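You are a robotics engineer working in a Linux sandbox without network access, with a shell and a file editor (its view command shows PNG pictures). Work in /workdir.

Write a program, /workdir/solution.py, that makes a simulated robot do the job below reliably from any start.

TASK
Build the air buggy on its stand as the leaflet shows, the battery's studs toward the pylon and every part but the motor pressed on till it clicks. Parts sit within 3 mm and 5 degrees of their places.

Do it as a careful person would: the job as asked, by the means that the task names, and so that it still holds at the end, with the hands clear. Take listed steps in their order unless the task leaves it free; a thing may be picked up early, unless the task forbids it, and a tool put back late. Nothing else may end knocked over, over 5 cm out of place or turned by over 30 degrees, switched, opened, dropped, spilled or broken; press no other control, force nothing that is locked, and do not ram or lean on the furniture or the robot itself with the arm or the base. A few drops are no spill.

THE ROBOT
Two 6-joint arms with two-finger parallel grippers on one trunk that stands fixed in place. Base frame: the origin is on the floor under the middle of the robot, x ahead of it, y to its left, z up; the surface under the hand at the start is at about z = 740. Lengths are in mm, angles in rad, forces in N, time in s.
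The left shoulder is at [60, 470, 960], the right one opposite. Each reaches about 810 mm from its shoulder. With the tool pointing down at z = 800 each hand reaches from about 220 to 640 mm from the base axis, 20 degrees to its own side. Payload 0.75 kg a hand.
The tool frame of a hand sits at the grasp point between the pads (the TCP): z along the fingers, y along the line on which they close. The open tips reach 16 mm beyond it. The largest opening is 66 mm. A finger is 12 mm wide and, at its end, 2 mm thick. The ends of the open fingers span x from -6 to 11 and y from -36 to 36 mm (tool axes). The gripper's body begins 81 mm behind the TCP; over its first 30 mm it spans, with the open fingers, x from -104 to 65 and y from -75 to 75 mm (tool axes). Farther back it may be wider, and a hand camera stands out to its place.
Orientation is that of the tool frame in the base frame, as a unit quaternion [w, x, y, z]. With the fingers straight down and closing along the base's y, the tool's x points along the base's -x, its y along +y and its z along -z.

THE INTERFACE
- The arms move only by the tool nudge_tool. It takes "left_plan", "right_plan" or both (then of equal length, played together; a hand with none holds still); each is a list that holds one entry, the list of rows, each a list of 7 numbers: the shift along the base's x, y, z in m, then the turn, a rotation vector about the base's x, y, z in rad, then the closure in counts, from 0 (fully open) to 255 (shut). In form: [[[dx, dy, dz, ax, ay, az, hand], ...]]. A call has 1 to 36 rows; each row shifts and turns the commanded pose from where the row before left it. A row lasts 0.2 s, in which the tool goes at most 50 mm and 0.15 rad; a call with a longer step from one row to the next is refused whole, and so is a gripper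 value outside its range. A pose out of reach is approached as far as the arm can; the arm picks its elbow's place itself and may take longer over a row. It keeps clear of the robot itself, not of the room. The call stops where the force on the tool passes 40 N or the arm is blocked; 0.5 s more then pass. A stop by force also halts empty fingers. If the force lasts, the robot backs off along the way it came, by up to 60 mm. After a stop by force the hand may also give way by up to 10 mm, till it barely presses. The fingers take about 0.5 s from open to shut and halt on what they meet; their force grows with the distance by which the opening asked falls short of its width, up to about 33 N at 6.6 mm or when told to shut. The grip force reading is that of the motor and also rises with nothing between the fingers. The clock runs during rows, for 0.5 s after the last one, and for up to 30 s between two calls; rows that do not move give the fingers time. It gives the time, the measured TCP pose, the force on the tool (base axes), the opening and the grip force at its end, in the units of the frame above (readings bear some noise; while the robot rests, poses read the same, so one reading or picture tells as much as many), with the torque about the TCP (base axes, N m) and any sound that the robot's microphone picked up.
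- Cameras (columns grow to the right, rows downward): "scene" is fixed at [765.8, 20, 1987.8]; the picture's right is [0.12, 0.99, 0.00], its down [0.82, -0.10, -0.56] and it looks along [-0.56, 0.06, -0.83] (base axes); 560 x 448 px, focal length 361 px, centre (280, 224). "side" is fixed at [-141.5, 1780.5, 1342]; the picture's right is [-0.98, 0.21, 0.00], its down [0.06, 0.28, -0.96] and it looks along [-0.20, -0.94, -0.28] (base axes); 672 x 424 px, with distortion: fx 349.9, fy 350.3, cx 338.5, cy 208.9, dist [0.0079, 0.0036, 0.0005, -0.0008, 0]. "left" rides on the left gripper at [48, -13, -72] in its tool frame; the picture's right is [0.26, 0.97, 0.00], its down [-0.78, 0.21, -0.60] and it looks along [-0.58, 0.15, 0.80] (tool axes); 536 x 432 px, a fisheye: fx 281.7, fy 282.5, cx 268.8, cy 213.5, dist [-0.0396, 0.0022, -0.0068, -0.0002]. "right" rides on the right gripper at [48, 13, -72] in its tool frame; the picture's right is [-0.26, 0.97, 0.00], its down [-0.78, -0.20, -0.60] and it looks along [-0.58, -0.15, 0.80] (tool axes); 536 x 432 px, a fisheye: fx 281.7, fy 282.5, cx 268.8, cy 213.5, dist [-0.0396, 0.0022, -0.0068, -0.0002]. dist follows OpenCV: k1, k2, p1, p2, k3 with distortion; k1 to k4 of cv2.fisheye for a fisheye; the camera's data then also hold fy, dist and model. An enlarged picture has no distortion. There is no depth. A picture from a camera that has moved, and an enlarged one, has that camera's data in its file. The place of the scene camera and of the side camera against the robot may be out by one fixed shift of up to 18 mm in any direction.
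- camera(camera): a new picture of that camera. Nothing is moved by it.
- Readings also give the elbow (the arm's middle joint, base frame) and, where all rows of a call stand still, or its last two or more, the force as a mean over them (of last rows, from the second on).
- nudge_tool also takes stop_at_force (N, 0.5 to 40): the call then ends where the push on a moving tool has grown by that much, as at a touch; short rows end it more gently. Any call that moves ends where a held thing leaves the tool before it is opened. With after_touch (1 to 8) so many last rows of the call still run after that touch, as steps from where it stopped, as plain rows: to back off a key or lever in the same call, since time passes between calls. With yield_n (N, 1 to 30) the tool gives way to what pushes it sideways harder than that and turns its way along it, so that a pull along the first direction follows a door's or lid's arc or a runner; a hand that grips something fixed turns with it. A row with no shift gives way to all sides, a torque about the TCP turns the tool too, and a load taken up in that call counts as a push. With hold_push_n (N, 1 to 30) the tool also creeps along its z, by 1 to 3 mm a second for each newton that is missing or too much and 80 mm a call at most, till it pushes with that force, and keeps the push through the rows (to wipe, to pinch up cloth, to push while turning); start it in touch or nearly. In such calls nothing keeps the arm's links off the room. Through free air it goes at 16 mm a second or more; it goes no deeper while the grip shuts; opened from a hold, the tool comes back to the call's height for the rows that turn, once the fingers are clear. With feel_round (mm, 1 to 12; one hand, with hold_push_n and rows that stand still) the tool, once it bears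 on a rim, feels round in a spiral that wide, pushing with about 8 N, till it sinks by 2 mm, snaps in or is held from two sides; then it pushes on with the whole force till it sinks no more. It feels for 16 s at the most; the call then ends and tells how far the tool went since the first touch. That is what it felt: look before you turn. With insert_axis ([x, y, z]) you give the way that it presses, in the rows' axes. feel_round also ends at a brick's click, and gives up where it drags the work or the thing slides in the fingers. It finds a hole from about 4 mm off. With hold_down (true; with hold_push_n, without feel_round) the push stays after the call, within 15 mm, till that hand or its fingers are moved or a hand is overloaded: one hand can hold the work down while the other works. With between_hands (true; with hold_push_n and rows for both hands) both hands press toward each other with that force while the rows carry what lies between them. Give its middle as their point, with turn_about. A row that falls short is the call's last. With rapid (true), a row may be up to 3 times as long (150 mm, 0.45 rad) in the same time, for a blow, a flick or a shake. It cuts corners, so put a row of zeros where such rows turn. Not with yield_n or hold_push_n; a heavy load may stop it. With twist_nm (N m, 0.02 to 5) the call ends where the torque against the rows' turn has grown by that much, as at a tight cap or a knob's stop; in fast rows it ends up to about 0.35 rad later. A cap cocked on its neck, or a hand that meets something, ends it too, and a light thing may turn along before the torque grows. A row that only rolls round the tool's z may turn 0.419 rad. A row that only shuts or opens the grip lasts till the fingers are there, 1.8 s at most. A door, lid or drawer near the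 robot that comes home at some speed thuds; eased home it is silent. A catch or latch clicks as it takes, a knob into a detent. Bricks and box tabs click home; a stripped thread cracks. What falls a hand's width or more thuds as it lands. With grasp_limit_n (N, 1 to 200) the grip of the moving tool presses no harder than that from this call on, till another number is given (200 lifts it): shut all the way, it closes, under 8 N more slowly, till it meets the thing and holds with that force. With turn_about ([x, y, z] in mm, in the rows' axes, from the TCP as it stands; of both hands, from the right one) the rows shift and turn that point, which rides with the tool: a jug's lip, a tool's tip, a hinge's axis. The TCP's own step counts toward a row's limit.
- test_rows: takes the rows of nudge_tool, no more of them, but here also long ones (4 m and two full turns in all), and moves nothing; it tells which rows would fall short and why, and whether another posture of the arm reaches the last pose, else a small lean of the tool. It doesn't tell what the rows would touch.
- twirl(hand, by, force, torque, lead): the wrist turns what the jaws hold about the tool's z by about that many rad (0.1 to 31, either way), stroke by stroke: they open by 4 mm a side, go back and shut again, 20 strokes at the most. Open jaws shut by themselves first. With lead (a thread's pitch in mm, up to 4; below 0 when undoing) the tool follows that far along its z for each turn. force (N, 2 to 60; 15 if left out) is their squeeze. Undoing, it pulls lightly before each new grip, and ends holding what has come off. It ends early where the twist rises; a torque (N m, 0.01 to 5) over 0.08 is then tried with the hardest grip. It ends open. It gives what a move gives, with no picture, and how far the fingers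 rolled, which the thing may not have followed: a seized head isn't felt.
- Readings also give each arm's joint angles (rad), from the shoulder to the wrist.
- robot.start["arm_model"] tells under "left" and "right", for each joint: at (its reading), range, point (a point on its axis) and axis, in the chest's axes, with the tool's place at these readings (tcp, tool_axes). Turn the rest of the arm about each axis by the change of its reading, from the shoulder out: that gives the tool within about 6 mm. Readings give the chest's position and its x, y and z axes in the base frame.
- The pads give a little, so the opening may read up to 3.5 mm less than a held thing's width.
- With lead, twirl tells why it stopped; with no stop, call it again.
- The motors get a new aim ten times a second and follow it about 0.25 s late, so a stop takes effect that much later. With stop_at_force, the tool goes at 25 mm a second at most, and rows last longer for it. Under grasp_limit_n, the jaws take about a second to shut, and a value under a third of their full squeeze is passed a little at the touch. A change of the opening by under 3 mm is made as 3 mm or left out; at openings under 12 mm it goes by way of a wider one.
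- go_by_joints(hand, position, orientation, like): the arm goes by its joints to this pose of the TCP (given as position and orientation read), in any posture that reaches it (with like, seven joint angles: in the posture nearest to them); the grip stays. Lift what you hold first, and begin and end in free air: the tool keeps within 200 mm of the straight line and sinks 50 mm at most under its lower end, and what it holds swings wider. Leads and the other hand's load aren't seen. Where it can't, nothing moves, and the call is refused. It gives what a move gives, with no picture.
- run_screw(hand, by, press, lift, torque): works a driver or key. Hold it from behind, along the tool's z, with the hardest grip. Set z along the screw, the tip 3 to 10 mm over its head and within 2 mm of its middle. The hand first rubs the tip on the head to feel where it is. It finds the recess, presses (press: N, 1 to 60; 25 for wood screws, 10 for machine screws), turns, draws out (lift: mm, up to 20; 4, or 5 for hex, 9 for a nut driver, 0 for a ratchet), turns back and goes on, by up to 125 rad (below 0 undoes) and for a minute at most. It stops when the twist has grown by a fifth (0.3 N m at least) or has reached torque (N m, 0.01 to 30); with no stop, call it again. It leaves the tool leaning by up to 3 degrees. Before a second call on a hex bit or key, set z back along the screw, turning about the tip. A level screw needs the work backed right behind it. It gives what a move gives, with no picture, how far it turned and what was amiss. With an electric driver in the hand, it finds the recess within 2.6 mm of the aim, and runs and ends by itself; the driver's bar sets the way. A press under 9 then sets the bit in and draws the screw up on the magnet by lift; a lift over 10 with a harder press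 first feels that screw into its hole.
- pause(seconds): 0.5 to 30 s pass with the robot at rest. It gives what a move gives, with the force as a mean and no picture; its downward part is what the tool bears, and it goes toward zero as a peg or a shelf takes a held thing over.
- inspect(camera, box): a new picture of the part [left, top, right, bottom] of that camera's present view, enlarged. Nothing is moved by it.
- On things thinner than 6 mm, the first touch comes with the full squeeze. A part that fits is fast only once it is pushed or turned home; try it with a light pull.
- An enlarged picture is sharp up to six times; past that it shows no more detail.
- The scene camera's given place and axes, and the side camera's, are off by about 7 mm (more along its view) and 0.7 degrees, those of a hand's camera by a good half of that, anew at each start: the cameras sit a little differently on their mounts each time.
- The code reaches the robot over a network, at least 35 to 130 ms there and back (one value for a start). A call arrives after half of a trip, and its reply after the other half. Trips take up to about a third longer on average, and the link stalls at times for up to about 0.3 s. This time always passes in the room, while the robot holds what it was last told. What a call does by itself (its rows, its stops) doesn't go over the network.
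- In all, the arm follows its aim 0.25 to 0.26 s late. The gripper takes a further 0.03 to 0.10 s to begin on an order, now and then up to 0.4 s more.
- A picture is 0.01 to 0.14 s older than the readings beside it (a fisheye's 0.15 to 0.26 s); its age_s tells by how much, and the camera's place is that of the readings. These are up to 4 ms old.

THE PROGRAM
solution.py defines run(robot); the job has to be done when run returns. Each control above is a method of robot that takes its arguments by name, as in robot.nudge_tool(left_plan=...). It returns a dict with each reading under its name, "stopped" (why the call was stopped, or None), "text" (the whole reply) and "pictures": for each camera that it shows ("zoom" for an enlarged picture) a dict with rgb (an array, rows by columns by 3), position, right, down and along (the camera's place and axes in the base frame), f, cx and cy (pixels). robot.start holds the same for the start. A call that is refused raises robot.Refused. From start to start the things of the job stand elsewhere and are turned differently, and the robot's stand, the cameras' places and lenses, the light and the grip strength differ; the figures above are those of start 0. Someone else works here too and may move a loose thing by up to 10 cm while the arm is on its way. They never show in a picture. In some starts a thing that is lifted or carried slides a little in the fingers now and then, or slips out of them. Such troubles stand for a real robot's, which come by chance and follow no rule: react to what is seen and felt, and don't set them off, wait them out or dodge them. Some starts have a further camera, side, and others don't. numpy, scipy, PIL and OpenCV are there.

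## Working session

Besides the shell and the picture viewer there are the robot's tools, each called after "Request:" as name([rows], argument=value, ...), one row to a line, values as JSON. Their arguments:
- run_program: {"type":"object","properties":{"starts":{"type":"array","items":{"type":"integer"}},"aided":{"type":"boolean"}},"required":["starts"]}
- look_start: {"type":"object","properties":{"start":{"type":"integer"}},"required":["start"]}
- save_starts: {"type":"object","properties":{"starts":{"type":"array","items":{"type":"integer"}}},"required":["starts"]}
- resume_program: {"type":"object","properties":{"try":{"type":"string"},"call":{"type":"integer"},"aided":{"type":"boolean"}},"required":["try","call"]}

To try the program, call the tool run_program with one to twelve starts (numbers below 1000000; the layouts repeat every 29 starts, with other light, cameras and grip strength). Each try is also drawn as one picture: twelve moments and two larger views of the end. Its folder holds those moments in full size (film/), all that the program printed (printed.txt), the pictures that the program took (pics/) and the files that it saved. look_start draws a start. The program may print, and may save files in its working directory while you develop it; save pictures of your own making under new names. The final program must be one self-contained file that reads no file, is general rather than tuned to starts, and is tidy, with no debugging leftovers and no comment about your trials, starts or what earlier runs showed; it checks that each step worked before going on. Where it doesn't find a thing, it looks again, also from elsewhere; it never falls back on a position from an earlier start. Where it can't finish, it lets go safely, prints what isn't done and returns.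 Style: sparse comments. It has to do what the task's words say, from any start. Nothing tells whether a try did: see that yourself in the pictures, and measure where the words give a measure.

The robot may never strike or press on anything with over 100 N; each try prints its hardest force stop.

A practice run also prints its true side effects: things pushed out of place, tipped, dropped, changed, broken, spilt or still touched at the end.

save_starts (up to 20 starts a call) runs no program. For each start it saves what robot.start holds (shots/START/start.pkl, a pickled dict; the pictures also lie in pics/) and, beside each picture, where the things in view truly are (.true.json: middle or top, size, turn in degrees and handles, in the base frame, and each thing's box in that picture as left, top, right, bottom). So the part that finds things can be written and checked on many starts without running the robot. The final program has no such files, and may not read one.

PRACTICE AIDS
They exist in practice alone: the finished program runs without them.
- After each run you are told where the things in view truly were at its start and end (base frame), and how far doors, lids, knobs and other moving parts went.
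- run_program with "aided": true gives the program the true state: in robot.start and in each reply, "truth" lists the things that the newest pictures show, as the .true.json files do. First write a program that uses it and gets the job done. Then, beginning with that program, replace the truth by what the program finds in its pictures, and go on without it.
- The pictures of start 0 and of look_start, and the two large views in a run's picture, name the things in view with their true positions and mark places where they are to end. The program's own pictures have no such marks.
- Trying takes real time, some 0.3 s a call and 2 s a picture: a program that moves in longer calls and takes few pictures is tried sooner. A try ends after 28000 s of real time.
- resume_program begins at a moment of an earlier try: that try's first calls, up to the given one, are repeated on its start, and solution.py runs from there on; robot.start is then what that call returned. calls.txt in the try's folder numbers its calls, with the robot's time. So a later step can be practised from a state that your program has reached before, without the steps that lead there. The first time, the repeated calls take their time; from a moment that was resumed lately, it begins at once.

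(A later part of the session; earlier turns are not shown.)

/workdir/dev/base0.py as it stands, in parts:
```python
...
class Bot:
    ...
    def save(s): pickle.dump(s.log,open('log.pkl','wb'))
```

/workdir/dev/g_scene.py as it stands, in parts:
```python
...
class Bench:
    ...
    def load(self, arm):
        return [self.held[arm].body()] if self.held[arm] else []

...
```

```bash
cd /workdir/dev && cat g_scene.py h_job.py z_debug.py build.py; cat ../sheet.py
```

```text
# ---------------------------------------------------------------- knowing where things are

COLOURS = {  # hue in degrees, saturation and value: from, to
    'green': (75, 135, 0.2, 1, 0.2, 1), 'wood': (15, 55, 0.15, 0.7, 0.3, 1), 'black': (-60, 300, 0, 1, 0, 0.3),
    'purple': (250, 300, 0.25, 1, 0.2, 1), 'teal': (135, 180, 0.3, 1, 0.25, 1), 'red': (-20, 14, 0.45, 1, 0.25, 1),
    'white': (-60, 300, 0, 0.22, 0.6, 1), 'blue': (200, 240, 0.3, 1, 0.2, 1), 'yellow': (42, 66, 0.45, 1, 0.4, 1),
    'orange': (14, 42, 0.6, 1, 0.45, 1)}
GROUND = Shape([block(600, 600, (MAT - 50, MAT), True)])


def tinted(picture, colour):
    hue, saturation, value = cv2.split(cv2.cvtColor(picture.smooth / 255, cv2.COLOR_RGB2HSV))
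    limits = COLOURS[colour]
    hue = (hue + 60) % 360 - 60
    return np.all([(c >= a) & (c <= b) for c, a, b in zip((hue, saturation, value), limits[::2], limits[1::2])], 0).astype(np.uint8)


def blobs(picture, colour, height, screens):
    """Where the patches of the colour on the mat lie, taken at the given height; the largest first."""
    mat, green = np.zeros(picture.limit[::-1], np.uint8), cv2.findNonZero(cv2.erode(tinted(picture, 'green'), np.ones((7, 7))))
    if green is None:
        return []
    cv2.fillConvexPoly(mat, cv2.convexHull(green), 1)
    eye = picture.camera[:3, 3]
    for shape, at in screens:
        for solid in shape.solids:
            points = carry(inverse(picture.camera) @ at, solid.points)
            if points[:, 2].min() > 2:
                outline = cv2.convexHull(picture.project(points).clip(-2e4, 2e4).astype(np.int32))
                cv2.fillConvexPoly(mat, outline, 0)
                cv2.polylines(mat, [outline], True, 0, 9)
    mask = cv2.morphologyEx(tinted(picture, colour) & mat, cv2.MORPH_CLOSE, np.ones((7, 7)))
    _, _, stats, centres = cv2.connectedComponentsWithStats(cv2.morphologyEx(mask, cv2.MORPH_OPEN, np.ones((2, 2))))
    found = []
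    for (left, top, wide, high, area) in sorted(stats[1:].tolist(), key=lambda s: -s[4]):
        ray = picture.camera[:3, :3] @ picture.ray(np.array([left + wide / 2, top + high / 2]))
        distance = (height - eye[2]) / min(ray[2], -1e-3)
        if ray[2] < -0.4 and area * (distance / picture.f) ** 2 > (120 if colour in ('black', 'white') else 20):
            found.append(eye + distance * ray)
    return found


class Part:
    def __init__(self, kind, at):
        self.kind, self.at = kind, at

    def body(self):
        return self.kind.shape, self.at

    def points(self):
        return carry(self.at, self.kind.shape.points)


class Bench:
    """The arms, and what is known of the buggy and of the parts round it."""

    def __init__(self, robot):
        self.arms = [Arm(robot, name) for name in ('left', 'right')]
        self.chassis = self.stand = None
        self.buggy, self.mounted, self.loose, self.holders = CHASSIS.shape, [], [], []
        self.held = {arm: None for arm in self.arms}
        self.floor = 765

    def other(self, arm):
        return self.arms[arm is self.arms[0]]

    def things(self, but=None):
        buggy = [] if self.chassis is None else [(self.buggy, self.chassis)]
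        return buggy + self.holders + [part.body() for part in self.loose if part is not but]

    def obstacles(self, but=None):
        room = [(GROUND, pose([450, 0, self.floor - MAT]))] if self.stand is None else [(GROUND, self.stand), (BACKDROP, self.stand)]
        return room + self.things(but)

    def load(self, arm):
        return [self.held[arm].body()] if self.held[arm] else []

    def hands(self):
        return [(shape, arm.tool @ at) for arm in self.arms for shape, at in [(arm.fingers(False), pose()), *self.load(arm)]]

    def travel(self, arm, goal):
        other = self.other(arm)
        arm.follow(route(arm, goal, self.load(arm), self.obstacles() + [(other.fingers(), other.tool)]))

    def park(self, arm):
        if size(gap(arm.tool, arm.home)[:3]) > 40:
            self.travel(arm, arm.home)

    def viewpoints(self, arm, target, distance):
        """Tool poses from which the camera sees the target past the fingers, and their costs."""
        sight = ATTITUDES[:, :3, :3] @ unit(np.array([-0.3, -0.08 * SIDE[arm.name], 0.95]))
        tools = raised(ATTITUDES, target - distance * sight - ATTITUDES[:, :3, :3] @ arm.mount[:3, 3])
        steep = ((sight[:, 2] + 0.9).clip(0) / 0.12) ** 2
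        return tools, np.where(sight[:, 2] < -0.55, strain(arm, tools) + steep, np.inf)

    def view(self, target, distance, arm=None, bias=None):
        """Brings a hand camera to bear on the target and returns that arm."""
        options = []
        for a in [arm] if arm else self.arms:
            tools, cost = self.viewpoints(a, target, distance)
            q = np.nan_to_num(a.joints(tools))
            cost = cost + (bias(q) if bias else 0.15 * size(q - a.q) ** 2)
            options += [(cost[k], a, tools[k]) for k in np.argsort(cost)[:60] if np.isfinite(cost[k])]
        for _, a, tool in sorted(options, key=lambda o: o[0]):
            if clearance([(hand(OPEN), tool)], self.obstacles(), 30) >= 30:
                self.park(self.other(a))
                a.grip(OPEN)
                self.travel(a, tool)
                a.send([a.aim] * 2)
                return a
        return None

    # ------------------------------------------------------------ the chassis and the calibration

    def find_chassis(self):
        for target in ((450, -20), (450, 110), (450, -150), (540, -20), (350, -20), (450, 240), (450, -280)):
            arm = self.view(np.r_[target, self.floor], 340)
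            wide = arm and arm.photograph([np.r_[target, self.floor]], 230)
            for spot in blobs(wide, 'wood', self.floor - MAT, self.hands())[:3] if wide else ():
                picture = arm.photograph([spot], 125)
                if picture:
                    guesses = raised(turns(Z, 60), spot)
                    score, at, _ = Fit(picture, CHASSIS.shape, self.hands()).best(guesses, spread((14, 14, 14), 3), 3, 8)
                    if score > 0.45:
                        return at
        raise Trouble('the chassis is not to be seen')

    def calibrate(self):
        """Finds the joints' offsets and the cameras' mounts from pictures of the chassis and of the fingers."""
        self.chassis = self.find_chassis()
        self.chassis = pose(self.chassis[:3, 3], turn(Z * np.arctan2(self.chassis[1, 0], self.chassis[0, 0])))
        given, sights = [arm.mount for arm in self.arms], []
        for arm in self.arms:
            visited = []
            for k in range(16):
                if len(visited) == 9:
                    break
                def novelty(q):
                    return sum(5 * np.exp(-size((q - v) * [2, 2, 2, 1.5, 1.5, 0.6]) ** 2 / 1.5) for v in visited) + 0 * q[:, 0]
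                target = carry(self.chassis, [0, (-40, 40, 0)[k % 3], 0])
                if not any(self.view(target, d, arm, novelty) for d in (205 + 15 * (k % 4), 290, 350)):
                    continue
                points = carry(self.chassis, CHASSIS.shape.points)
                picture = arm.photograph(points, 20 if len(visited) < 4 else 6)
                doubt = spread(14, 3) if len(visited) < 4 else spread(4, 1.5)
                score, at, covariance = Fit(picture, CHASSIS.shape, self.hands()).best(self.chassis, doubt, 14)
                if score > 0.5:
                    visited.append(arm.q)
                    axes = np.kron(np.eye(2), arm.camera[:3, :3])
                    sights.append((arm, arm.q, inverse(arm.camera) @ at, axes.T @ covariance @ axes + spread(0.15, 0.1)))
                    if len(visited) in (6, 8):
                        sights += self.sight_fingers(arm)
                    self.adjust(sights, given)
            if len(visited) < 6:
                raise Trouble(f'the {arm.name} camera cannot be calibrated')
        self.stand = self.chassis
        self.floor = self.stand[2, 3] + MAT

    def sight_fingers(self, arm):
        arm.grip(30)
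        picture = arm.photograph(carry(arm.tool, corners(5, 17, (0, 16))), 6)
        score, at, covariance = Fit(picture, hand(arm.width, False)).best(arm.tool, spread(0.7, 0.8), 10)
        axes = np.kron(np.eye(2), arm.camera[:3, :3])
        return [(arm, None, inverse(arm.camera) @ at, axes.T @ covariance @ axes + spread(0.2, 0.2))] if score > 0.3 else []

    def adjust(self, sights, given):
        own = np.r_[np.array([1.5, 1, 1, 2.5, 2, 2.5]) * DEG, [0.7] * 3, [4] * 3, [0.7 * DEG] * 3]
        belief = 1 / np.r_[own, own, 100, 100, 30, 0.002, 0.002, 1] ** 2
        for _ in range(4):
            state = [np.r_[a.offsets, a.base - a.shoulder, gap(pose(), inverse(m) @ a.mount)] for a, m in zip(self.arms, given)]
            state = np.r_[state[0], state[1], 0, 0, 0, np.cross(Z, self.chassis[:3, 2])[:2], 0]
            firm, pull = np.diag(belief), -belief * state
            for arm, q, seen, covariance in sights:
                slope, k = np.zeros((6, 36)), 15 * self.arms.index(arm)
                tool = pose() if q is None else arm.pose_at(q)
                camera = tool @ arm.mount
                at = camera @ seen
                slope[:, k + 9:k + 15] = lever(camera, at[:3, 3])
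                if q is not None:
                    slope[:, k:k + 6] = jacobian(arm.base, q + arm.offsets, (arm.mount @ seen)[:3, 3])
                    slope[:3, k + 6:k + 9], slope[:, 30:] = np.eye(3), -np.eye(6)
                axes, miss = np.kron(np.eye(2), camera[:3, :3]), gap(at, pose() if q is None else self.chassis)
                weight = np.linalg.inv(axes @ covariance @ axes.T)
                weight /= 1 + miss @ weight @ miss / 40 * (_ > 1)
                firm, pull = firm + slope.T @ weight @ slope, pull + slope.T @ weight @ miss
            step = np.linalg.solve(firm, pull)
            self.chassis = shifted(self.chassis, step[30:])
            for arm, part in zip(self.arms, (step[:15], step[15:30])):
                arm.offsets, arm.base, arm.mount = arm.offsets + part[:6], arm.base + part[6:9], arm.mount @ shifted(pose(), part[9:])

    # ------------------------------------------------------------ loose parts

    def identify(self, arm, spot, kinds, fallen):
        """The kind and pose that explain the thing at the spot best."""
        picture = arm.photograph([spot], max(k.shape.radius for k in kinds) + 12)
        found = []
        for kind in kinds if picture else ():
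            for stored, lying in ((True, [kind.stored]), (False, rests(kind) if fallen else ())):
                guesses = [raised(yaw @ rest, np.r_[0, 0, self.floor]) for rest in lying for yaw in YAWS]
                if guesses:
                    eye = picture.camera[:3, 3]
                    middles = np.array([carry(g, kind.shape.middle) for g in guesses])
                    guesses = raised(guesses, eye + (spot - eye) * (middles[:, 2:] - eye[2]) / (spot[2] - eye[2]) - middles)
                    fit = Fit(picture, kind.shape, self.things() + self.hands(), [kind.holder] if stored and kind.holder else [])
                    score, at, _ = fit.best(guesses, spread((6, 6, 1.5), (1.5, 1.5, 6)), 1, 6)
                    found.append((score, kind, at, stored))
        return max(found, key=lambda f: f[0], default=(0, None, None, False))

    def missing(self):
        kinds = list(LEAFLET)
        for part in [*self.mounted, *self.loose, *filter(None, self.held.values())]:
            kinds.remove(part.kind)
        return kinds

    def survey(self, targets, fallen):
        """Looks at the targets in turn until no part is missing."""
        for target in targets:
            if not self.missing():
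                return
            arm = self.view(target, 270)
            wide = arm and arm.photograph([target], 135)
            for colour in dict.fromkeys(k.colour for k in self.missing()) if wide else ():
                for spot in blobs(wide, colour, self.floor + 15, self.things() + self.hands())[:6]:
                    kinds = [k for k in dict.fromkeys(self.missing()) if k.colour == colour]
                    if kinds and all(size(spot - carry(p.at, p.kind.shape.middle)) > 20 for p in self.loose):
                        score, kind, at, stored = self.identify(arm, spot, kinds, fallen)
                        if score > 0.55:
                            self.loose.append(Part(kind, at))
                            if stored and kind.holder:
                                self.holders.append((kind.holder, at))
                            note('found', kind.name, score, at[:3, 3], turn_of(at[:3, :3]) / DEG)  #dev


# ---------------------------------------------------------------- handling the parts

class Builder(Bench):

    def seats(self, kind):
        taken = [part.at[:3, 3] for part in self.mounted if part.kind is kind]
        return [seat for seat in kind.seats if all(size(seat[:3, 3] - t) > 10 for t in taken)]

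    def stops(self, kind, lying, but):
        """Free places on the mat where a part may be set down."""
        room = Shape([lathe([(kind.shape.radius, 0), (kind.shape.radius, 30)], sides=12, plain=True)])
        spots = [carry(self.stand, [x, y, MAT]) for x in (-115, -90) for y in range(-150, 200, 25)]
        spots = [s for s in spots if clearance([(room, pose(s))], self.things(but), 15) >= 15]
        spots.sort(key=lambda s: max(size(s - arm.base) for arm in self.arms))
        return [raised(yaw @ rest, spot) for spot in spots[:5:2] for rest in lying for yaw in YAWS[::2]]

    def plan(self, kind):
        parts = [part for part in self.loose if part.kind is kind]
        seats = [self.chassis @ seat for seat in self.seats(kind)]
        options = []
        for lying in ([], rests(kind)[:1]):
            stops = self.stops(kind, lying, None)
            options.append(first_move(self.arms, kind, [p.at for p in parts], stops, seats, grips(kind), self.floor,
                                      lambda k: self.obstacles(parts[k])))
            if options[-1][0] < 12:
                break
        cost, move = min(options, key=lambda o: o[0])
        note('plan', kind.name, [round(float(o[0]), 1) for o in options], move and (move[1].name, move[2][:3, 2], move[2][:3, 0], move[3], move[4][:3, 3]))  #dev
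        if move is None:
            raise Trouble(f'no grip takes the {kind.name} to its place')
        return parts[move[0]], *move[1:]

    def see_loose(self, arm, part, doubt):
        picture = arm.photograph(part.points(), 8)
        score, at, _ = Fit(picture, part.kind.shape, self.things(part) + self.hands()).best(part.at, doubt)
        note('see', part.kind.name, score, gap(part.at, at) / [1, 1, 1, DEG, DEG, DEG])  #dev
        if score < 0.4:
            raise Trouble(f'the {part.kind.name} is not where it was')
        part.at = at

    def see_held(self, arm):
        part, tool = self.held[arm], arm.tool
        picture = arm.photograph(carry(tool, part.points()), 6)
        score, at, covariance = Fit(picture, part.kind.shape, [(arm.fingers(False), tool)]).best(
            tool @ part.at, spread((1.5, 0.5, 1.5), (1.5, 4, 1.5), tool[:3, :3]), 10)
        note('held', part.kind.name, score, gap(part.at, inverse(tool) @ at) / [1, 1, 1, DEG, DEG, DEG], np.sqrt(np.diag(covariance)) / [1, 1, 1, DEG, DEG, DEG], arm.width)  #dev
        part.at = inverse(tool) @ at

    def see_buggy(self, arm, near):
        points = carry(self.chassis, self.buggy.at)
        picture = arm.photograph(points[size(points - near) < 85], 3)
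        score, at, covariance = Fit(picture, self.buggy, self.hands()).best(self.chassis, spread((1.5, 1.5, 0.7), (0.7, 0.5, 1.2)), 8)
        note('buggy', score, gap(self.stand, at) / [1, 1, 1, DEG, DEG, DEG], np.sqrt(np.diag(covariance)) / [1, 1, 1, DEG, DEG, DEG])  #dev
        self.chassis = at

    def pick(self, part, arm, tool, width):
        grip = inverse(part.at) @ tool
        self.park(self.other(arm))
        arm.grip(width + 30)
        self.travel(arm, raised(tool, 40 * retreat(tool)))
        self.see_loose(arm, part, spread((2.5, 2.5, 1.5), (1.5, 1.5, 3)))
        arm.grip(width + 8)
        tool = part.at @ grip
        arm.slide(raised(tool, 14 * retreat(tool)))
        arm.settle(raised(tool, 14 * retreat(tool)), across=1, along=2)
        arm.slide(raised(tool, 1.5 * retreat(tool)), 3)
        arm.settle(tool, across=0.5, along=0.6)
        note('at grip', arm.miss(tool, PAD * Z) / [1, 1, 1, DEG, DEG, DEG])  #dev
        self.see_loose(arm, part, spread(1, 1.5))
        arm.grip(0)
        note('shut', arm.width, width)  #dev
        self.loose.remove(part)
        part.at, self.held[arm] = inverse(arm.tool) @ part.at, part
        start = arm.tool
        arm.slide(raised(start, 14 * Z), 3)
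        note('lifted', arm.miss(raised(start, 14 * Z), PAD * Z), arm.force)  #dev
        arm.slide(raised(start, 32 * Z))
        self.see_held(arm)

    def turned_for(self, arm, places):
        """Of the places and their twins, the one that suits the grip best."""
        part = self.held[arm]
        places = (np.array(places)[:, None] @ part.kind.twins).reshape(-1, 4, 4)
        tools = places @ inverse(part.at)
        cost = effort(arm, tools, self.floor)
        for k in np.argsort(cost)[:30]:
            cost[k] += 100 * 0 + (crowding(tools[k], arm.width + 6, self.obstacles()) if np.isfinite(cost[k]) else 0)
        order = np.argsort(effort(arm, tools, self.floor))[:30]
        return places[order[cost[order].argmin()]]

    def mount(self, arm, place, most=30):
        part, kind = self.held[arm], self.held[arm].kind
        seats = [self.chassis @ s for s in self.seats(kind)]
        seat = inverse(self.chassis) @ self.turned_for(arm, [s for s in seats if size(s[:3, 3] - place[:3, 3]) < 10])

        def goal(short):
            return self.chassis @ seat @ pose(-short * kind.way) @ inverse(part.at)

        self.travel(arm, raised(goal(kind.travel + 9), 6 * Z * (kind.way[2] == 0)))
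        for k in range(2):
            self.see_buggy(arm, (self.chassis @ seat)[:3, 3])
            self.see_held(arm)
            way = (self.chassis @ seat)[:3, :3] @ kind.way
            nose = carry(part.at, kind.way * (kind.shape.points @ kind.way).max())
            if k == 0:
                arm.slide(goal(kind.travel + 4), 3)
                arm.settle(goal(kind.travel + 3.5), nose, way, across=0.6, along=1.2)
        ok = arm.settle(goal(kind.travel + 1.5), nose, way, across=0.3, along=1)

        def state():
            miss = arm.miss(goal(0), nose)
            return miss[:3] @ way, miss[:3] - (miss[:3] @ way) * way, miss[3:] / DEG

        note('hover', ok, *state(), arm.force)  #dev
        stalled, clicks = 0, arm.clicks
        for _ in range(24):
            before = state()[0]
            arm.correct(goal(max(before - 1.6, -1)), nose, way, 1)
            note('in', *state(), arm.force, (arm.aim - arm.q - arm.sag) * 1e3)  #dev
            stalled = stalled + 1 if before - state()[0] < 0.3 else 0
            if stalled == 3 or state()[0] < 0.3:
                break
        self.see_held(arm)
        for force in range(3, most + 1, 3):
            if arm.clicks > clicks:
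                break
            arm.bear(force * way, carry(part.at, kind.shape.middle))
            note('bear', force, *state(), arm.force, arm.clicks)  #dev
            if size(state()[1]) > 4:
                break
        arm.bear(0 * way, nose)
        note('eased', *state(), arm.force)  #dev
        self.see_buggy(arm, (self.chassis @ seat)[:3, 3])
        self.see_held(arm)
        note('seated', *state())  #dev
        self.let_go(arm)
        part.at = seat
        self.mounted.append(part)
        self.buggy = joined([(CHASSIS.shape, pose())] + [p.body() for p in self.mounted])

    def let_go(self, arm):
        arm.grip(arm.width + 9)
        self.held[arm] = None
        tool = arm.tool
        arm.slide(raised(tool, 14 * retreat(tool)), 4)
        arm.slide(raised(tool, 35 * retreat(tool)))


def start(robot):
    b = Builder(robot)
    for arm in b.arms:
        arm.jump(arm.home)
    b.calibrate()
    for a in b.arms: note(a.name, a.offsets * 1e3, a.base, a.mount[:3, 3], a.sag * 1e3)
    note(b.chassis[:3, 3], turn_of(b.chassis[:3, :3]) / DEG)
    b.survey([carry(b.stand, [x, y, MAT]) for y, x in ((210, -60), (210, 60), (-200, -60), (-200, 60), (-130, 0), (130, 0))], False)
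    note([k.name for k in b.missing()])
    return b


def run(robot):
    b = start(robot)
    for kind in (WHEEL, WHEEL, BATTERY):
        part, arm, tool, width, place = b.plan(kind)
        b.pick(part, arm, tool, width)
        b.mount(arm, place)


import time as _time, pickle as _pickle
_T0 = _time.time(); _LOG = open('log.txt', 'w'); _N = [0, 0]
np.set_printoptions(precision=2, suppress=True, linewidth=200)
def note(*a):
    print(f'[{_N[1]} p{_N[0]} {_time.time() - _T0:.0f}s]', *[f'{x:.2f}' if isinstance(x, float) else x for x in a], file=_LOG, flush=True)
def trace(arm, reply):
    _N[1] += 1
    t = reply['text']
    if reply['stopped'] or any(w in t for w in ('sound', 'click', 'thud', 'short', 'slid', 'slip', 'hear')):
        note('TEXT', ' | '.join(l for l in t.split('\n') if not l.startswith(('left_', 'right_', 'chest', 'time_s', 'truth')))[:400])
def shown(fit, at, score):
    im = cv2.resize(np.ascontiguousarray(fit.picture.rgb), None, fx=1.25, fy=1.25, interpolation=cv2.INTER_CUBIC)
    _, px, n, l = fit.trace(at, fit.samples(at))
    for p in px: cv2.circle(im, tuple(int(v) for v in ((p + .5) * 1.25 - .5) * 16), 10, (255, 0, 255), -1, cv2.LINE_AA, 4)
    im = np.ascontiguousarray(im[::-1, ::-1, ::-1]); cv2.putText(im, f'p{_N[0]} c{_N[1]} {score:.2f}', (4, 16), 0, .55, (0, 0, 255), 2)
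    cv2.imwrite(f'f{_N[0]:03d}.jpg', im, [1, 85]); _N[0] += 1
import glob,sys,os,re
os.chdir(os.path.dirname(os.path.abspath(__file__)))
s=''.join(open(f).read() for f in sorted(glob.glob('[a-y]_*.py')))
if 'final' in sys.argv: s=''.join(l for l in s.splitlines(True) if not l.rstrip().endswith('#dev'))
else:
    s+=open('z_debug.py').read()
    for f in sys.argv[1:]: s+='\n'+open(f).read()
compile(s,'solution.py','exec'); open('../solution.py','w').write(s); print(len(s.splitlines()),'lines')
import sys,glob
from PIL import Image
# sheet.py run cols size idx...   (idx: n or a-b, or a file name)
d=glob.glob(f'/workdir/runs/{sys.argv[1]}*')[0]; cols=int(sys.argv[2]); sz=int(sys.argv[3]); F=[]
for a in sys.argv[4:]:
    if a[0].isdigit() and '.' not in a:
        lo,hi=(a.split('-')*2)[:2]; F+=[f'{d}/f{i:03d}.jpg' for i in range(int(lo),int(hi)+1)]
    else: F+=sorted(glob.glob(f'{d}/{a}'))
ims=[Image.open(f).convert('RGB') for f in F if glob.glob(f)]; ims=[i.resize((sz,int(sz*i.height/i.width)),Image.LANCZOS) for i in ims]; h=max(i.height for i in ims)
M=Image.new('RGB',(sz*cols,h*((len(ims)+cols-1)//cols)))
for k,i in enumerate(ims): M.paste(i,((k%cols)*sz,(k//cols)*h))
M.save('/workdir/pics/a.png')
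```

```bash
cd /workdir && sed -n '/plan wheel/,$p' runs/013_start0/log.txt | head -70; python sheet.py 013 2 640 58-61
```

```text
[83 p53 109s] plan wheel [0.8] ('left', array([-0.18, -0.  , -0.98]), array([-0.98,  0.  ,  0.18]), np.int64(42), array([470.96,  81.02, 788.58]))
[85 p54 112s] see wheel 0.73 [ 0.7  -0.33 -0.1   0.19 -0.18  0.1 ]
[98 p54 116s] at grip [-0.43 -0.04  0.28 -0.06 -0.21 -0.04]
[98 p55 117s] see wheel 0.64 [ 0.19  0.24 -0.03  0.11  0.07  0.08]
[99 p55 117s] shut 40.70 42
[100 p55 119s] lifted [ 0.25 -0.45  0.26 -0.   -0.    0.  ] [-1.3 -0.5 -3.5]
[101 p56 120s] held wheel 0.68 [ 0.53 -0.24 -0.77  0.02 -0.23  0.05] [0.05 0.06 0.17 1.34 0.08 0.1 ] 40.70
[102 p57 123s] buggy 0.81 [ 0.29 -0.24  0.28  0.05  0.11 -0.01] [0.04 0.04 0.07 0.09 0.14 0.04]
[102 p58 124s] held wheel 0.63 [ 0.04 -0.01 -0.09 -0.01 -0.05  0.04] [0.05 0.09 0.16 1.34 0.09 0.11] 40.70
[105 p59 127s] buggy 0.80 [ 0.2   0.02  0.2   0.12  0.17 -0.01] [0.04 0.03 0.07 0.08 0.15 0.04]
[105 p60 128s] held wheel 0.64 [-0.01 -0.03  0.   -0.04 -0.02  0.  ] [0.05 0.08 0.16 1.33 0.09 0.1 ] 40.70
[116 p60 133s] hover False 11.82 [-0.   -0.27  0.42] [-0.03  0.42  0.07] [ 6.8 -3.5 -1.6]
[117 p60 133s] in 11.05 [-0.   -0.6   0.26] [-0.1   0.17  0.1 ] [ 2.7 -1.8 -1.5] [ -1.91 -13.64   7.15  -5.97   1.62  -1.2 ]
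[118 p60 134s] in 10.65 [-0.   -0.18  0.05] [-0.08  0.07  0.02] [ 4.3 -2.6 -0.8] [ -2.52 -14.97  10.22  -7.44   2.03  -0.37]
[119 p60 134s] in 9.54 [-0.   -0.37  0.34] [-0.08 -0.11 -0.04] [ 8.4 -4.7 -1.1] [ -3.26 -15.16   9.41  -7.19   3.06   0.31]
[120 p60 135s] in 8.62 [0.   0.04 0.25] [-0.12 -0.21 -0.05] [ 6.4 -3.9 -1.6] [ -3.43 -17.13  12.76  -8.12  -3.09   3.99]
[121 p60 136s] in 8.28 [-0.   -0.3   0.27] [-0.09 -0.19 -0.27] [ 9.3 -4.6 -1.8] [ -4.78 -17.35  12.26  -7.4    0.27   7.69]
[122 p60 137s] in 8.01 [-0.   -0.71  0.22] [ 0.31 -0.24 -0.17] [ 6.8 -3.6 -3.7] [ -8.97 -18.42  10.85   1.07   1.86   1.62]
[123 p60 137s] in 8.19 [-0.   -0.93  0.39] [ 0.08  0.14 -0.22] [ 8.7 -5.  -2. ] [-10.97 -17.62   8.56   1.11   4.3    0.76]
[124 p60 138s] in 8.09 [-0.   -1.05  0.27] [ 0.03  0.18 -0.18] [ 6.4 -2.7 -3.5] [-13.1  -17.47   7.89   0.52   7.13  -0.21]
[124 p61 139s] held wheel 0.63 [ 0.    0.01 -0.02 -0.04 -0.   -0.03] [0.05 0.09 0.16 1.34 0.09 0.1 ] 40.70
[125 p61 140s] bear 3 7.89 [-0.   -1.26  0.08] [-0.02  0.14 -0.21] [ 4.81 -0.33 -1.9 ] 0
[126 p61 141s] bear 6 7.84 [-0.   -1.39  0.4 ] [-0.2   0.28 -0.32] [12.7  -2.63 -0.54] 0
[127 p61 142s] bear 9 7.34 [-0.   -1.41  0.32] [-0.34  0.38 -0.14] [13.98 -1.12 -0.68] 0
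[128 p61 143s] bear 12 7.10 [-0.   -1.31  0.38] [-0.5   0.6  -0.17] [18.41 -1.44 -0.92] 0
[129 p61 144s] bear 15 6.64 [-0.   -1.14  0.41] [-0.62  0.74 -0.04] [21.85 -1.77 -1.27] 0
[130 p61 145s] bear 18 4.85 [-0.   -0.71  0.67] [-0.9   1.09  0.34] [21.29  1.14  0.08] 0
[131 p61 147s] TEXT left joints allow a turn about the tool's z of: [3.142, -2.793] | stops so far: 1 | stopped in row 4 (left hand): the arm was blocked; the commanded pose is now the measured one
```

View /workdir/pics/a.png

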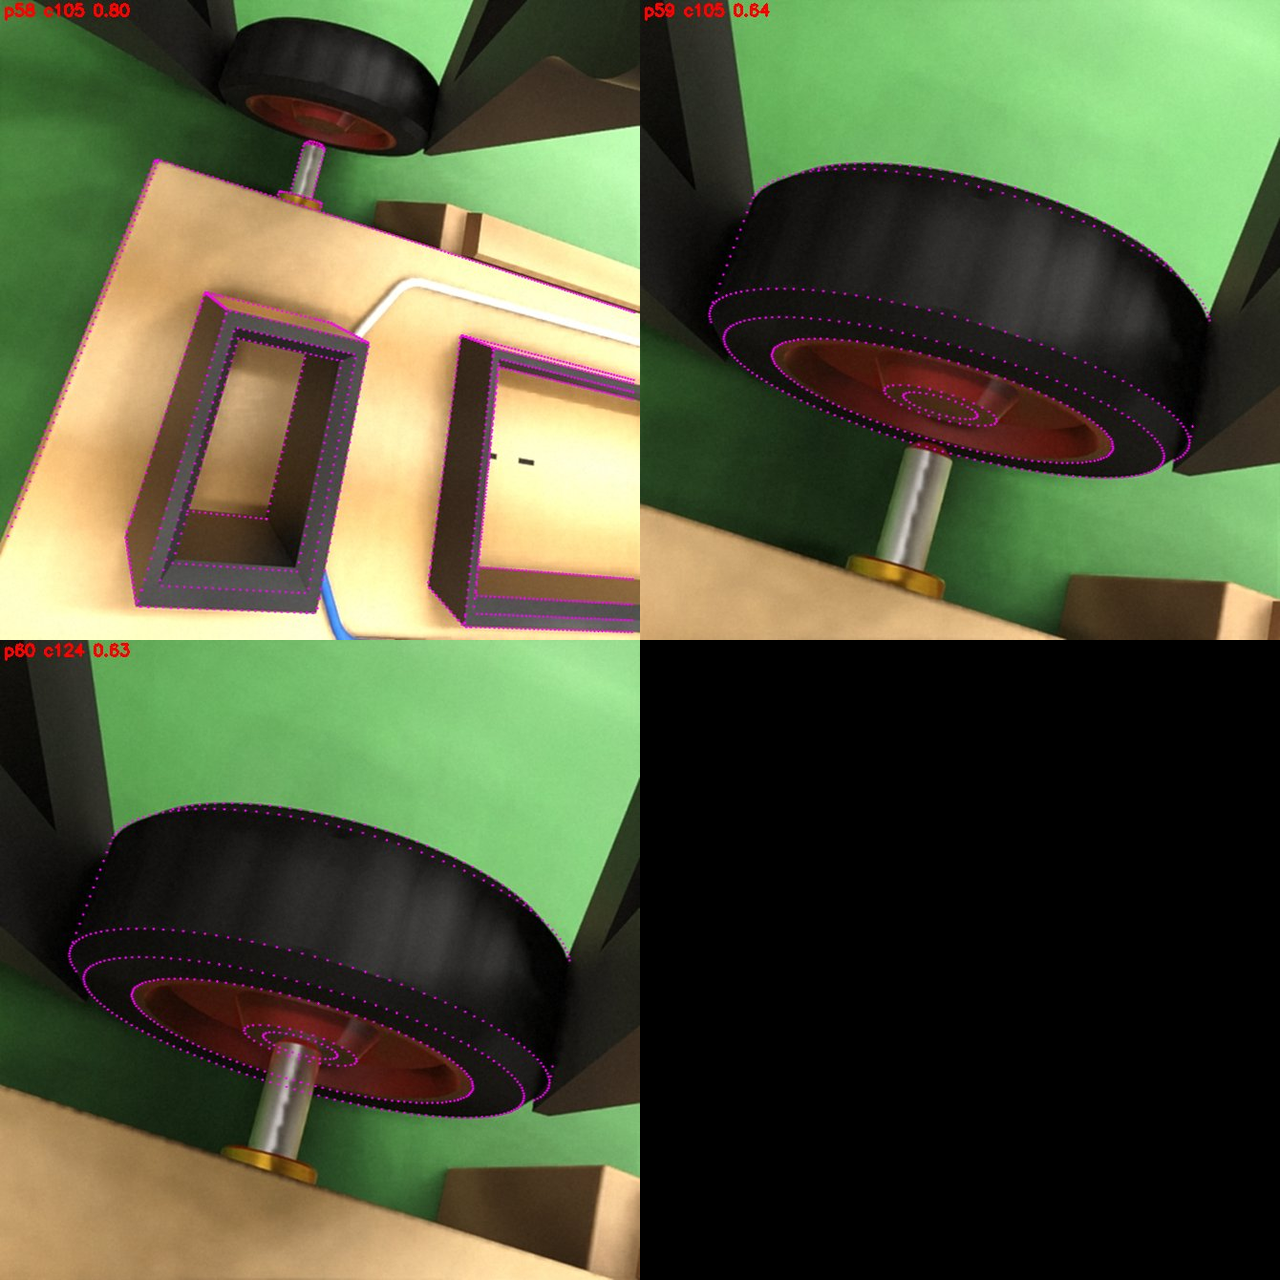

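View /workdir/start0/pics/000_scene.png

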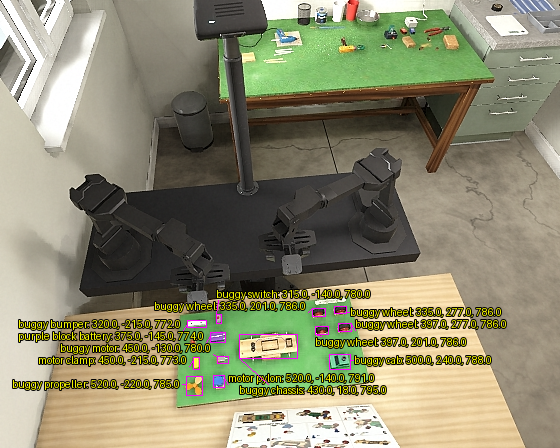

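```bash
cd /workdir && ls runs/013_start0 | grep -v '^f0' ; ls runs/013_start0/pics | tail -8; tail -12 runs/013_start0/calls.txt | cut -c1-200; cat runs/013_start0/printed.txt | tail -20 | cut -c1-300
```

```text
calls.txt
film
film.png
log.txt
pics
printed.txt
solution.py
182_zoom.json
182_zoom.png
187_zoom.json
187_zoom.png
188_zoom.json
188_zoom.png
208_zoom.json
208_zoom.png
174 391.1 s nudge_tool
175 392.0 s nudge_tool
176 393.0 s nudge_tool
177 393.9 s nudge_tool
178 394.0 s inspect
179 395.4 s nudge_tool
180 396.8 s nudge_tool
181 398.2 s nudge_tool
182 399.5 s nudge_tool
183 400.9 s nudge_tool
184 402.2 s nudge_tool
185 403.5 s nudge_tool
Traceback (most recent call last):
  File "solution.py", line 1258, in run
    b.mount(arm, place)
    ~~~~~~~^^^^^^^^^^^^
  File "solution.py", line 1219, in mount
    arm.bear(force * way, carry(part.at, kind.shape.middle))
    ~~~~~~~~^^^^^^^^^^^^^^^^^^^^^^^^^^^^^^^^^^^^^^^^^^^^^^^^
  File "solution.py", line 690, in bear
    self.send(np.linspace(self.aim, aim, 3)[[1, 2, 2, 2]])
    ~~~~~~~~~^^^^^^^^^^^^^^^^^^^^^^^^^^^^^^^^^^^^^^^^^^^^^
  File "solution.py", line 634, in send
    raise Stopped(f'the {self.name} arm was stopped: {reply["stopped"]}')
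<run_path>.Stopped: the left arm was stopped: stopped in row 4 (left hand): the arm was blocked; the commanded pose is now the measured one
```

```bash
cd /workdir && python -c "
from PIL import Image
import numpy as np
out=Image.new('RGB',(1400,700))
for k,n in enumerate((188,208)):
    im=Image.open(f'runs/013_start0/pics/{n}_zoom.png').convert('RGB').rotate(180); print(im.size)
    w,h=im.size
    c=im.crop((int(.25*w),int(.45*h),int(.75*w),int(.95*h))).resize((700,700),Image.BICUBIC)
    a=np.array(c)/255.; a=(a**0.6*255).astype(np.uint8)
    out.paste(Image.fromarray(a),(700*k,0))
out.save('pics/a.png')"
```

```text
(536, 536)
(536, 536)
```

View /workdir/pics/a.png

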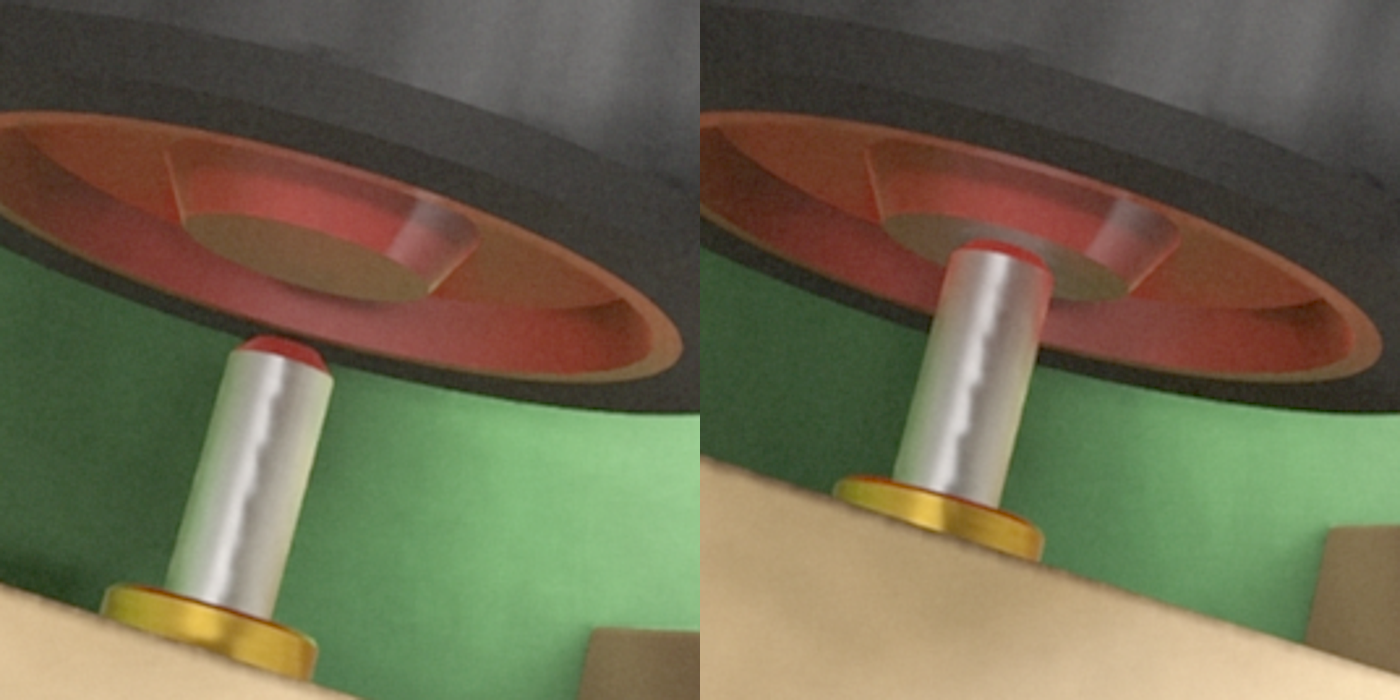

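```bash
cd /workdir && grep found runs/013_start0/log.txt; python - <<'E'
import json,glob
for s in range(0,32):
    fs=glob.glob(f'shots/{s}/pics/*scene*.true.json')+glob.glob(f'shots/{s}/*scene*.true.json')
    t=json.load(open(fs[0]))
    if s==0: print(json.dumps(t)[:900])
    t=t if isinstance(t,list) else t.get('things',t)
    print(s,[ (x.get('turn_deg',x.get('turn'))) for x in t if 'buggy' in str(x.get('name')) or 'motor' in str(x.get('name')) or 'battery' in str(x.get('name'))]) if s%6==0 else None
E
```

```text
[78 p24 88s] found wheel 0.71 [339.89 200.36 787.61] [-0.06  0.11 -0.22]
[78 p25 88s] found wheel 0.65 [340.   276.18 787.54] [-0.08  0.16 -0.13]
[78 p26 89s] found wheel 0.75 [401.55 200.33 787.53] [-0.08  0.27 -0.24]
[78 p27 90s] found wheel 0.72 [401.8  276.13 787.27] [-0.03  0.2  -0.14]
[78 p28 91s] found cab 0.92 [505.21 238.5  765.71] [-0.07 -0.14 -0.19]
[83 p43 102s] found battery 0.82 [ 379.43 -147.29  766.96] [-0.24 -0.26 -0.27]
[83 p46 103s] found beacon 0.63 [ 388.81 -227.36  778.17] [-0.25 -0.66 59.13]
[83 p48 104s] found switch 0.84 [ 319.05 -142.34  778.19] [ -0.31  -0.45 179.81]
[83 p49 105s] found motor 0.56 [ 454.26 -137.57  781.59] [-0.38 -0.01 -0.4 ]
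[83 p50 106s] found bumper 0.88 [ 323.81 -217.26  765.81] [ -0.37   0.06 -90.2 ]
[83 p51 106s] found pylon 0.73 [ 524.86 -142.68  766.02] [ -0.17  -0.03 179.77]
[83 p52 107s] found clamp 0.78 [ 453.13 -218.04  767.43] [ -1.    -0.06 179.78]
[83 p53 108s] found propeller 0.55 [ 524.26 -218.13  778.16] [ 52.05 -90.5  -90.56]
{"time_s": 0.0, "things": [{"name": "buggy motor", "centre": [450.0, -130.0, 780.0], "size": [20.0, 15.0, 34.0], "yaw": 0.0, "tilt": 90, "foot_top_z": [773.0, 788.0], "box": [217, 356, 228, 363]}, {"name": "buggy wheel", "centre": [335.0, 277.0, 786.0], "size": [42.0, 42.0, 13.0], "yaw": -90.0, "tilt": 90, "foot_top_z": [763.0, 809.0], "box": [334, 306, 346, 313]}, {"name": "buggy wheel", "centre": [335.0, 201.0, 786.0], "size": [42.0, 42.0, 13.0], "yaw": -90.0, "tilt": 90, "foot_top_z": [763.0, 809.0], "box": [312, 308, 325, 316]}, {"name": "buggy wheel", "centre": [397.0, 277.0, 786.0], "size": [42.0, 42.0, 13.0], "yaw": -90.0, "tilt": 90, "foot_top_z": [763.0, 809.0], "box": [338, 323, 351, 331]}, {"name": "buggy wheel", "centre": [397.0, 201.0, 786.0], "size": [42.0, 42.0, 13.0], "yaw": -90.0, "tilt": 90, "foot_top_z": [763.0, 809.0], "box": [315, 326, 328, 334]}, {"name": "motor pyl
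0 [None, None, None, None, None, None, None, None, None, None, None, None, None]
6 [None, None, None, None, None, None, None, None, None, None, None, None]
12 [None, None, None, None, None, None, None, None, None, None, None, None, None]
18 [None, None, None, None, None, None, None, None, None, None, None, None, None]
24 [None, None, None, None, None, None, None, None, None, None, None, None, None]
30 [None, None, None, None, None, None, None, None, None, None, None, None, None]
```

```bash
cd /workdir && grep -n inspect runs/013_start0/calls.txt | sed -n 22,32p; ls runs/013_start0/pics | grep png | tr '\n' ' '; python sheet.py 013 3 460 23-26 53 55
```

```text
88:88 270.5 s inspect
90:90 272.2 s inspect
96:96 292.5 s inspect
101:101 308.2 s inspect
102:102 308.3 s inspect
103:103 308.6 s inspect
104:104 308.9 s inspect
105:105 309.2 s inspect
106:106 309.5 s inspect
107:107 309.9 s inspect
108:108 310.5 s inspect
000_left.png 000_right.png 000_scene.png 000_side.png 006_zoom.png 007_zoom.png 014_zoom.png 019_zoom.png 025_zoom.png 030_zoom.png 036_zoom.png 043_zoom.png 045_zoom.png 054_zoom.png 059_zoom.png 061_zoom.png 067_zoom.png 075_zoom.png 080_zoom.png 086_zoom.png 091_zoom.png 096_zoom.png 101_zoom.png 103_zoom.png 109_zoom.png 112_zoom.png 114_zoom.png 121_zoom.png 127_zoom.png 128_zoom.png 129_zoom.png 130_zoom.png 131_zoom.png 132_zoom.png 133_zoom.png 134_zoom.png 135_zoom.png 136_zoom.png 137_zoom.png 140_zoom.png 141_zoom.png 142_zoom.png 144_zoom.png 148_zoom.png 149_zoom.png 150_zoom.png 151_zoom.png 152_zoom.png 153_zoom.png 154_zoom.png 155_zoom.png 156_zoom.png 160_zoom.png 175_zoom.png 179_zoom.png 181_zoom.png 182_zoom.png 187_zoom.png 188_zoom.png 208_zoom.png 
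```

View /workdir/pics/a.png

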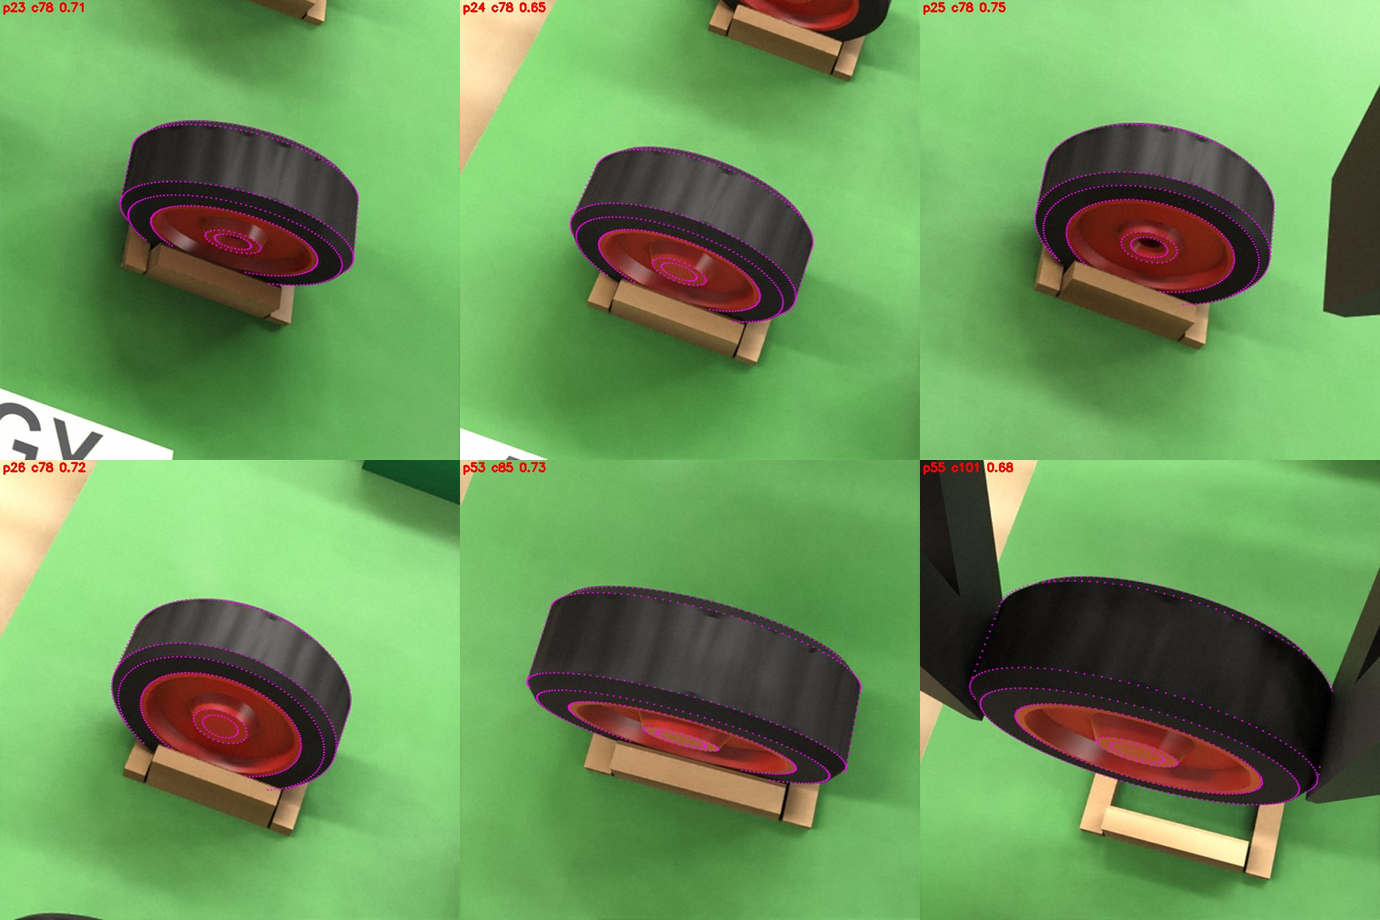

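```bash
cd /workdir && python -c "
from PIL import Image
import numpy as np
out=Image.new('RGB',(1440,360))
for k,n in enumerate((128,129,130,131)):
    im=Image.open(f'runs/013_start0/pics/{n}_zoom.png').convert('RGB').rotate(180)
    w,h=im.size
    c=im.crop((int(.3*w),int(.35*h),int(.7*w),int(.75*h))).resize((360,360),Image.BICUBIC)
    out.paste(c,(360*k,0))
out.save('pics/a.png')"
```

```text
(no output)
```

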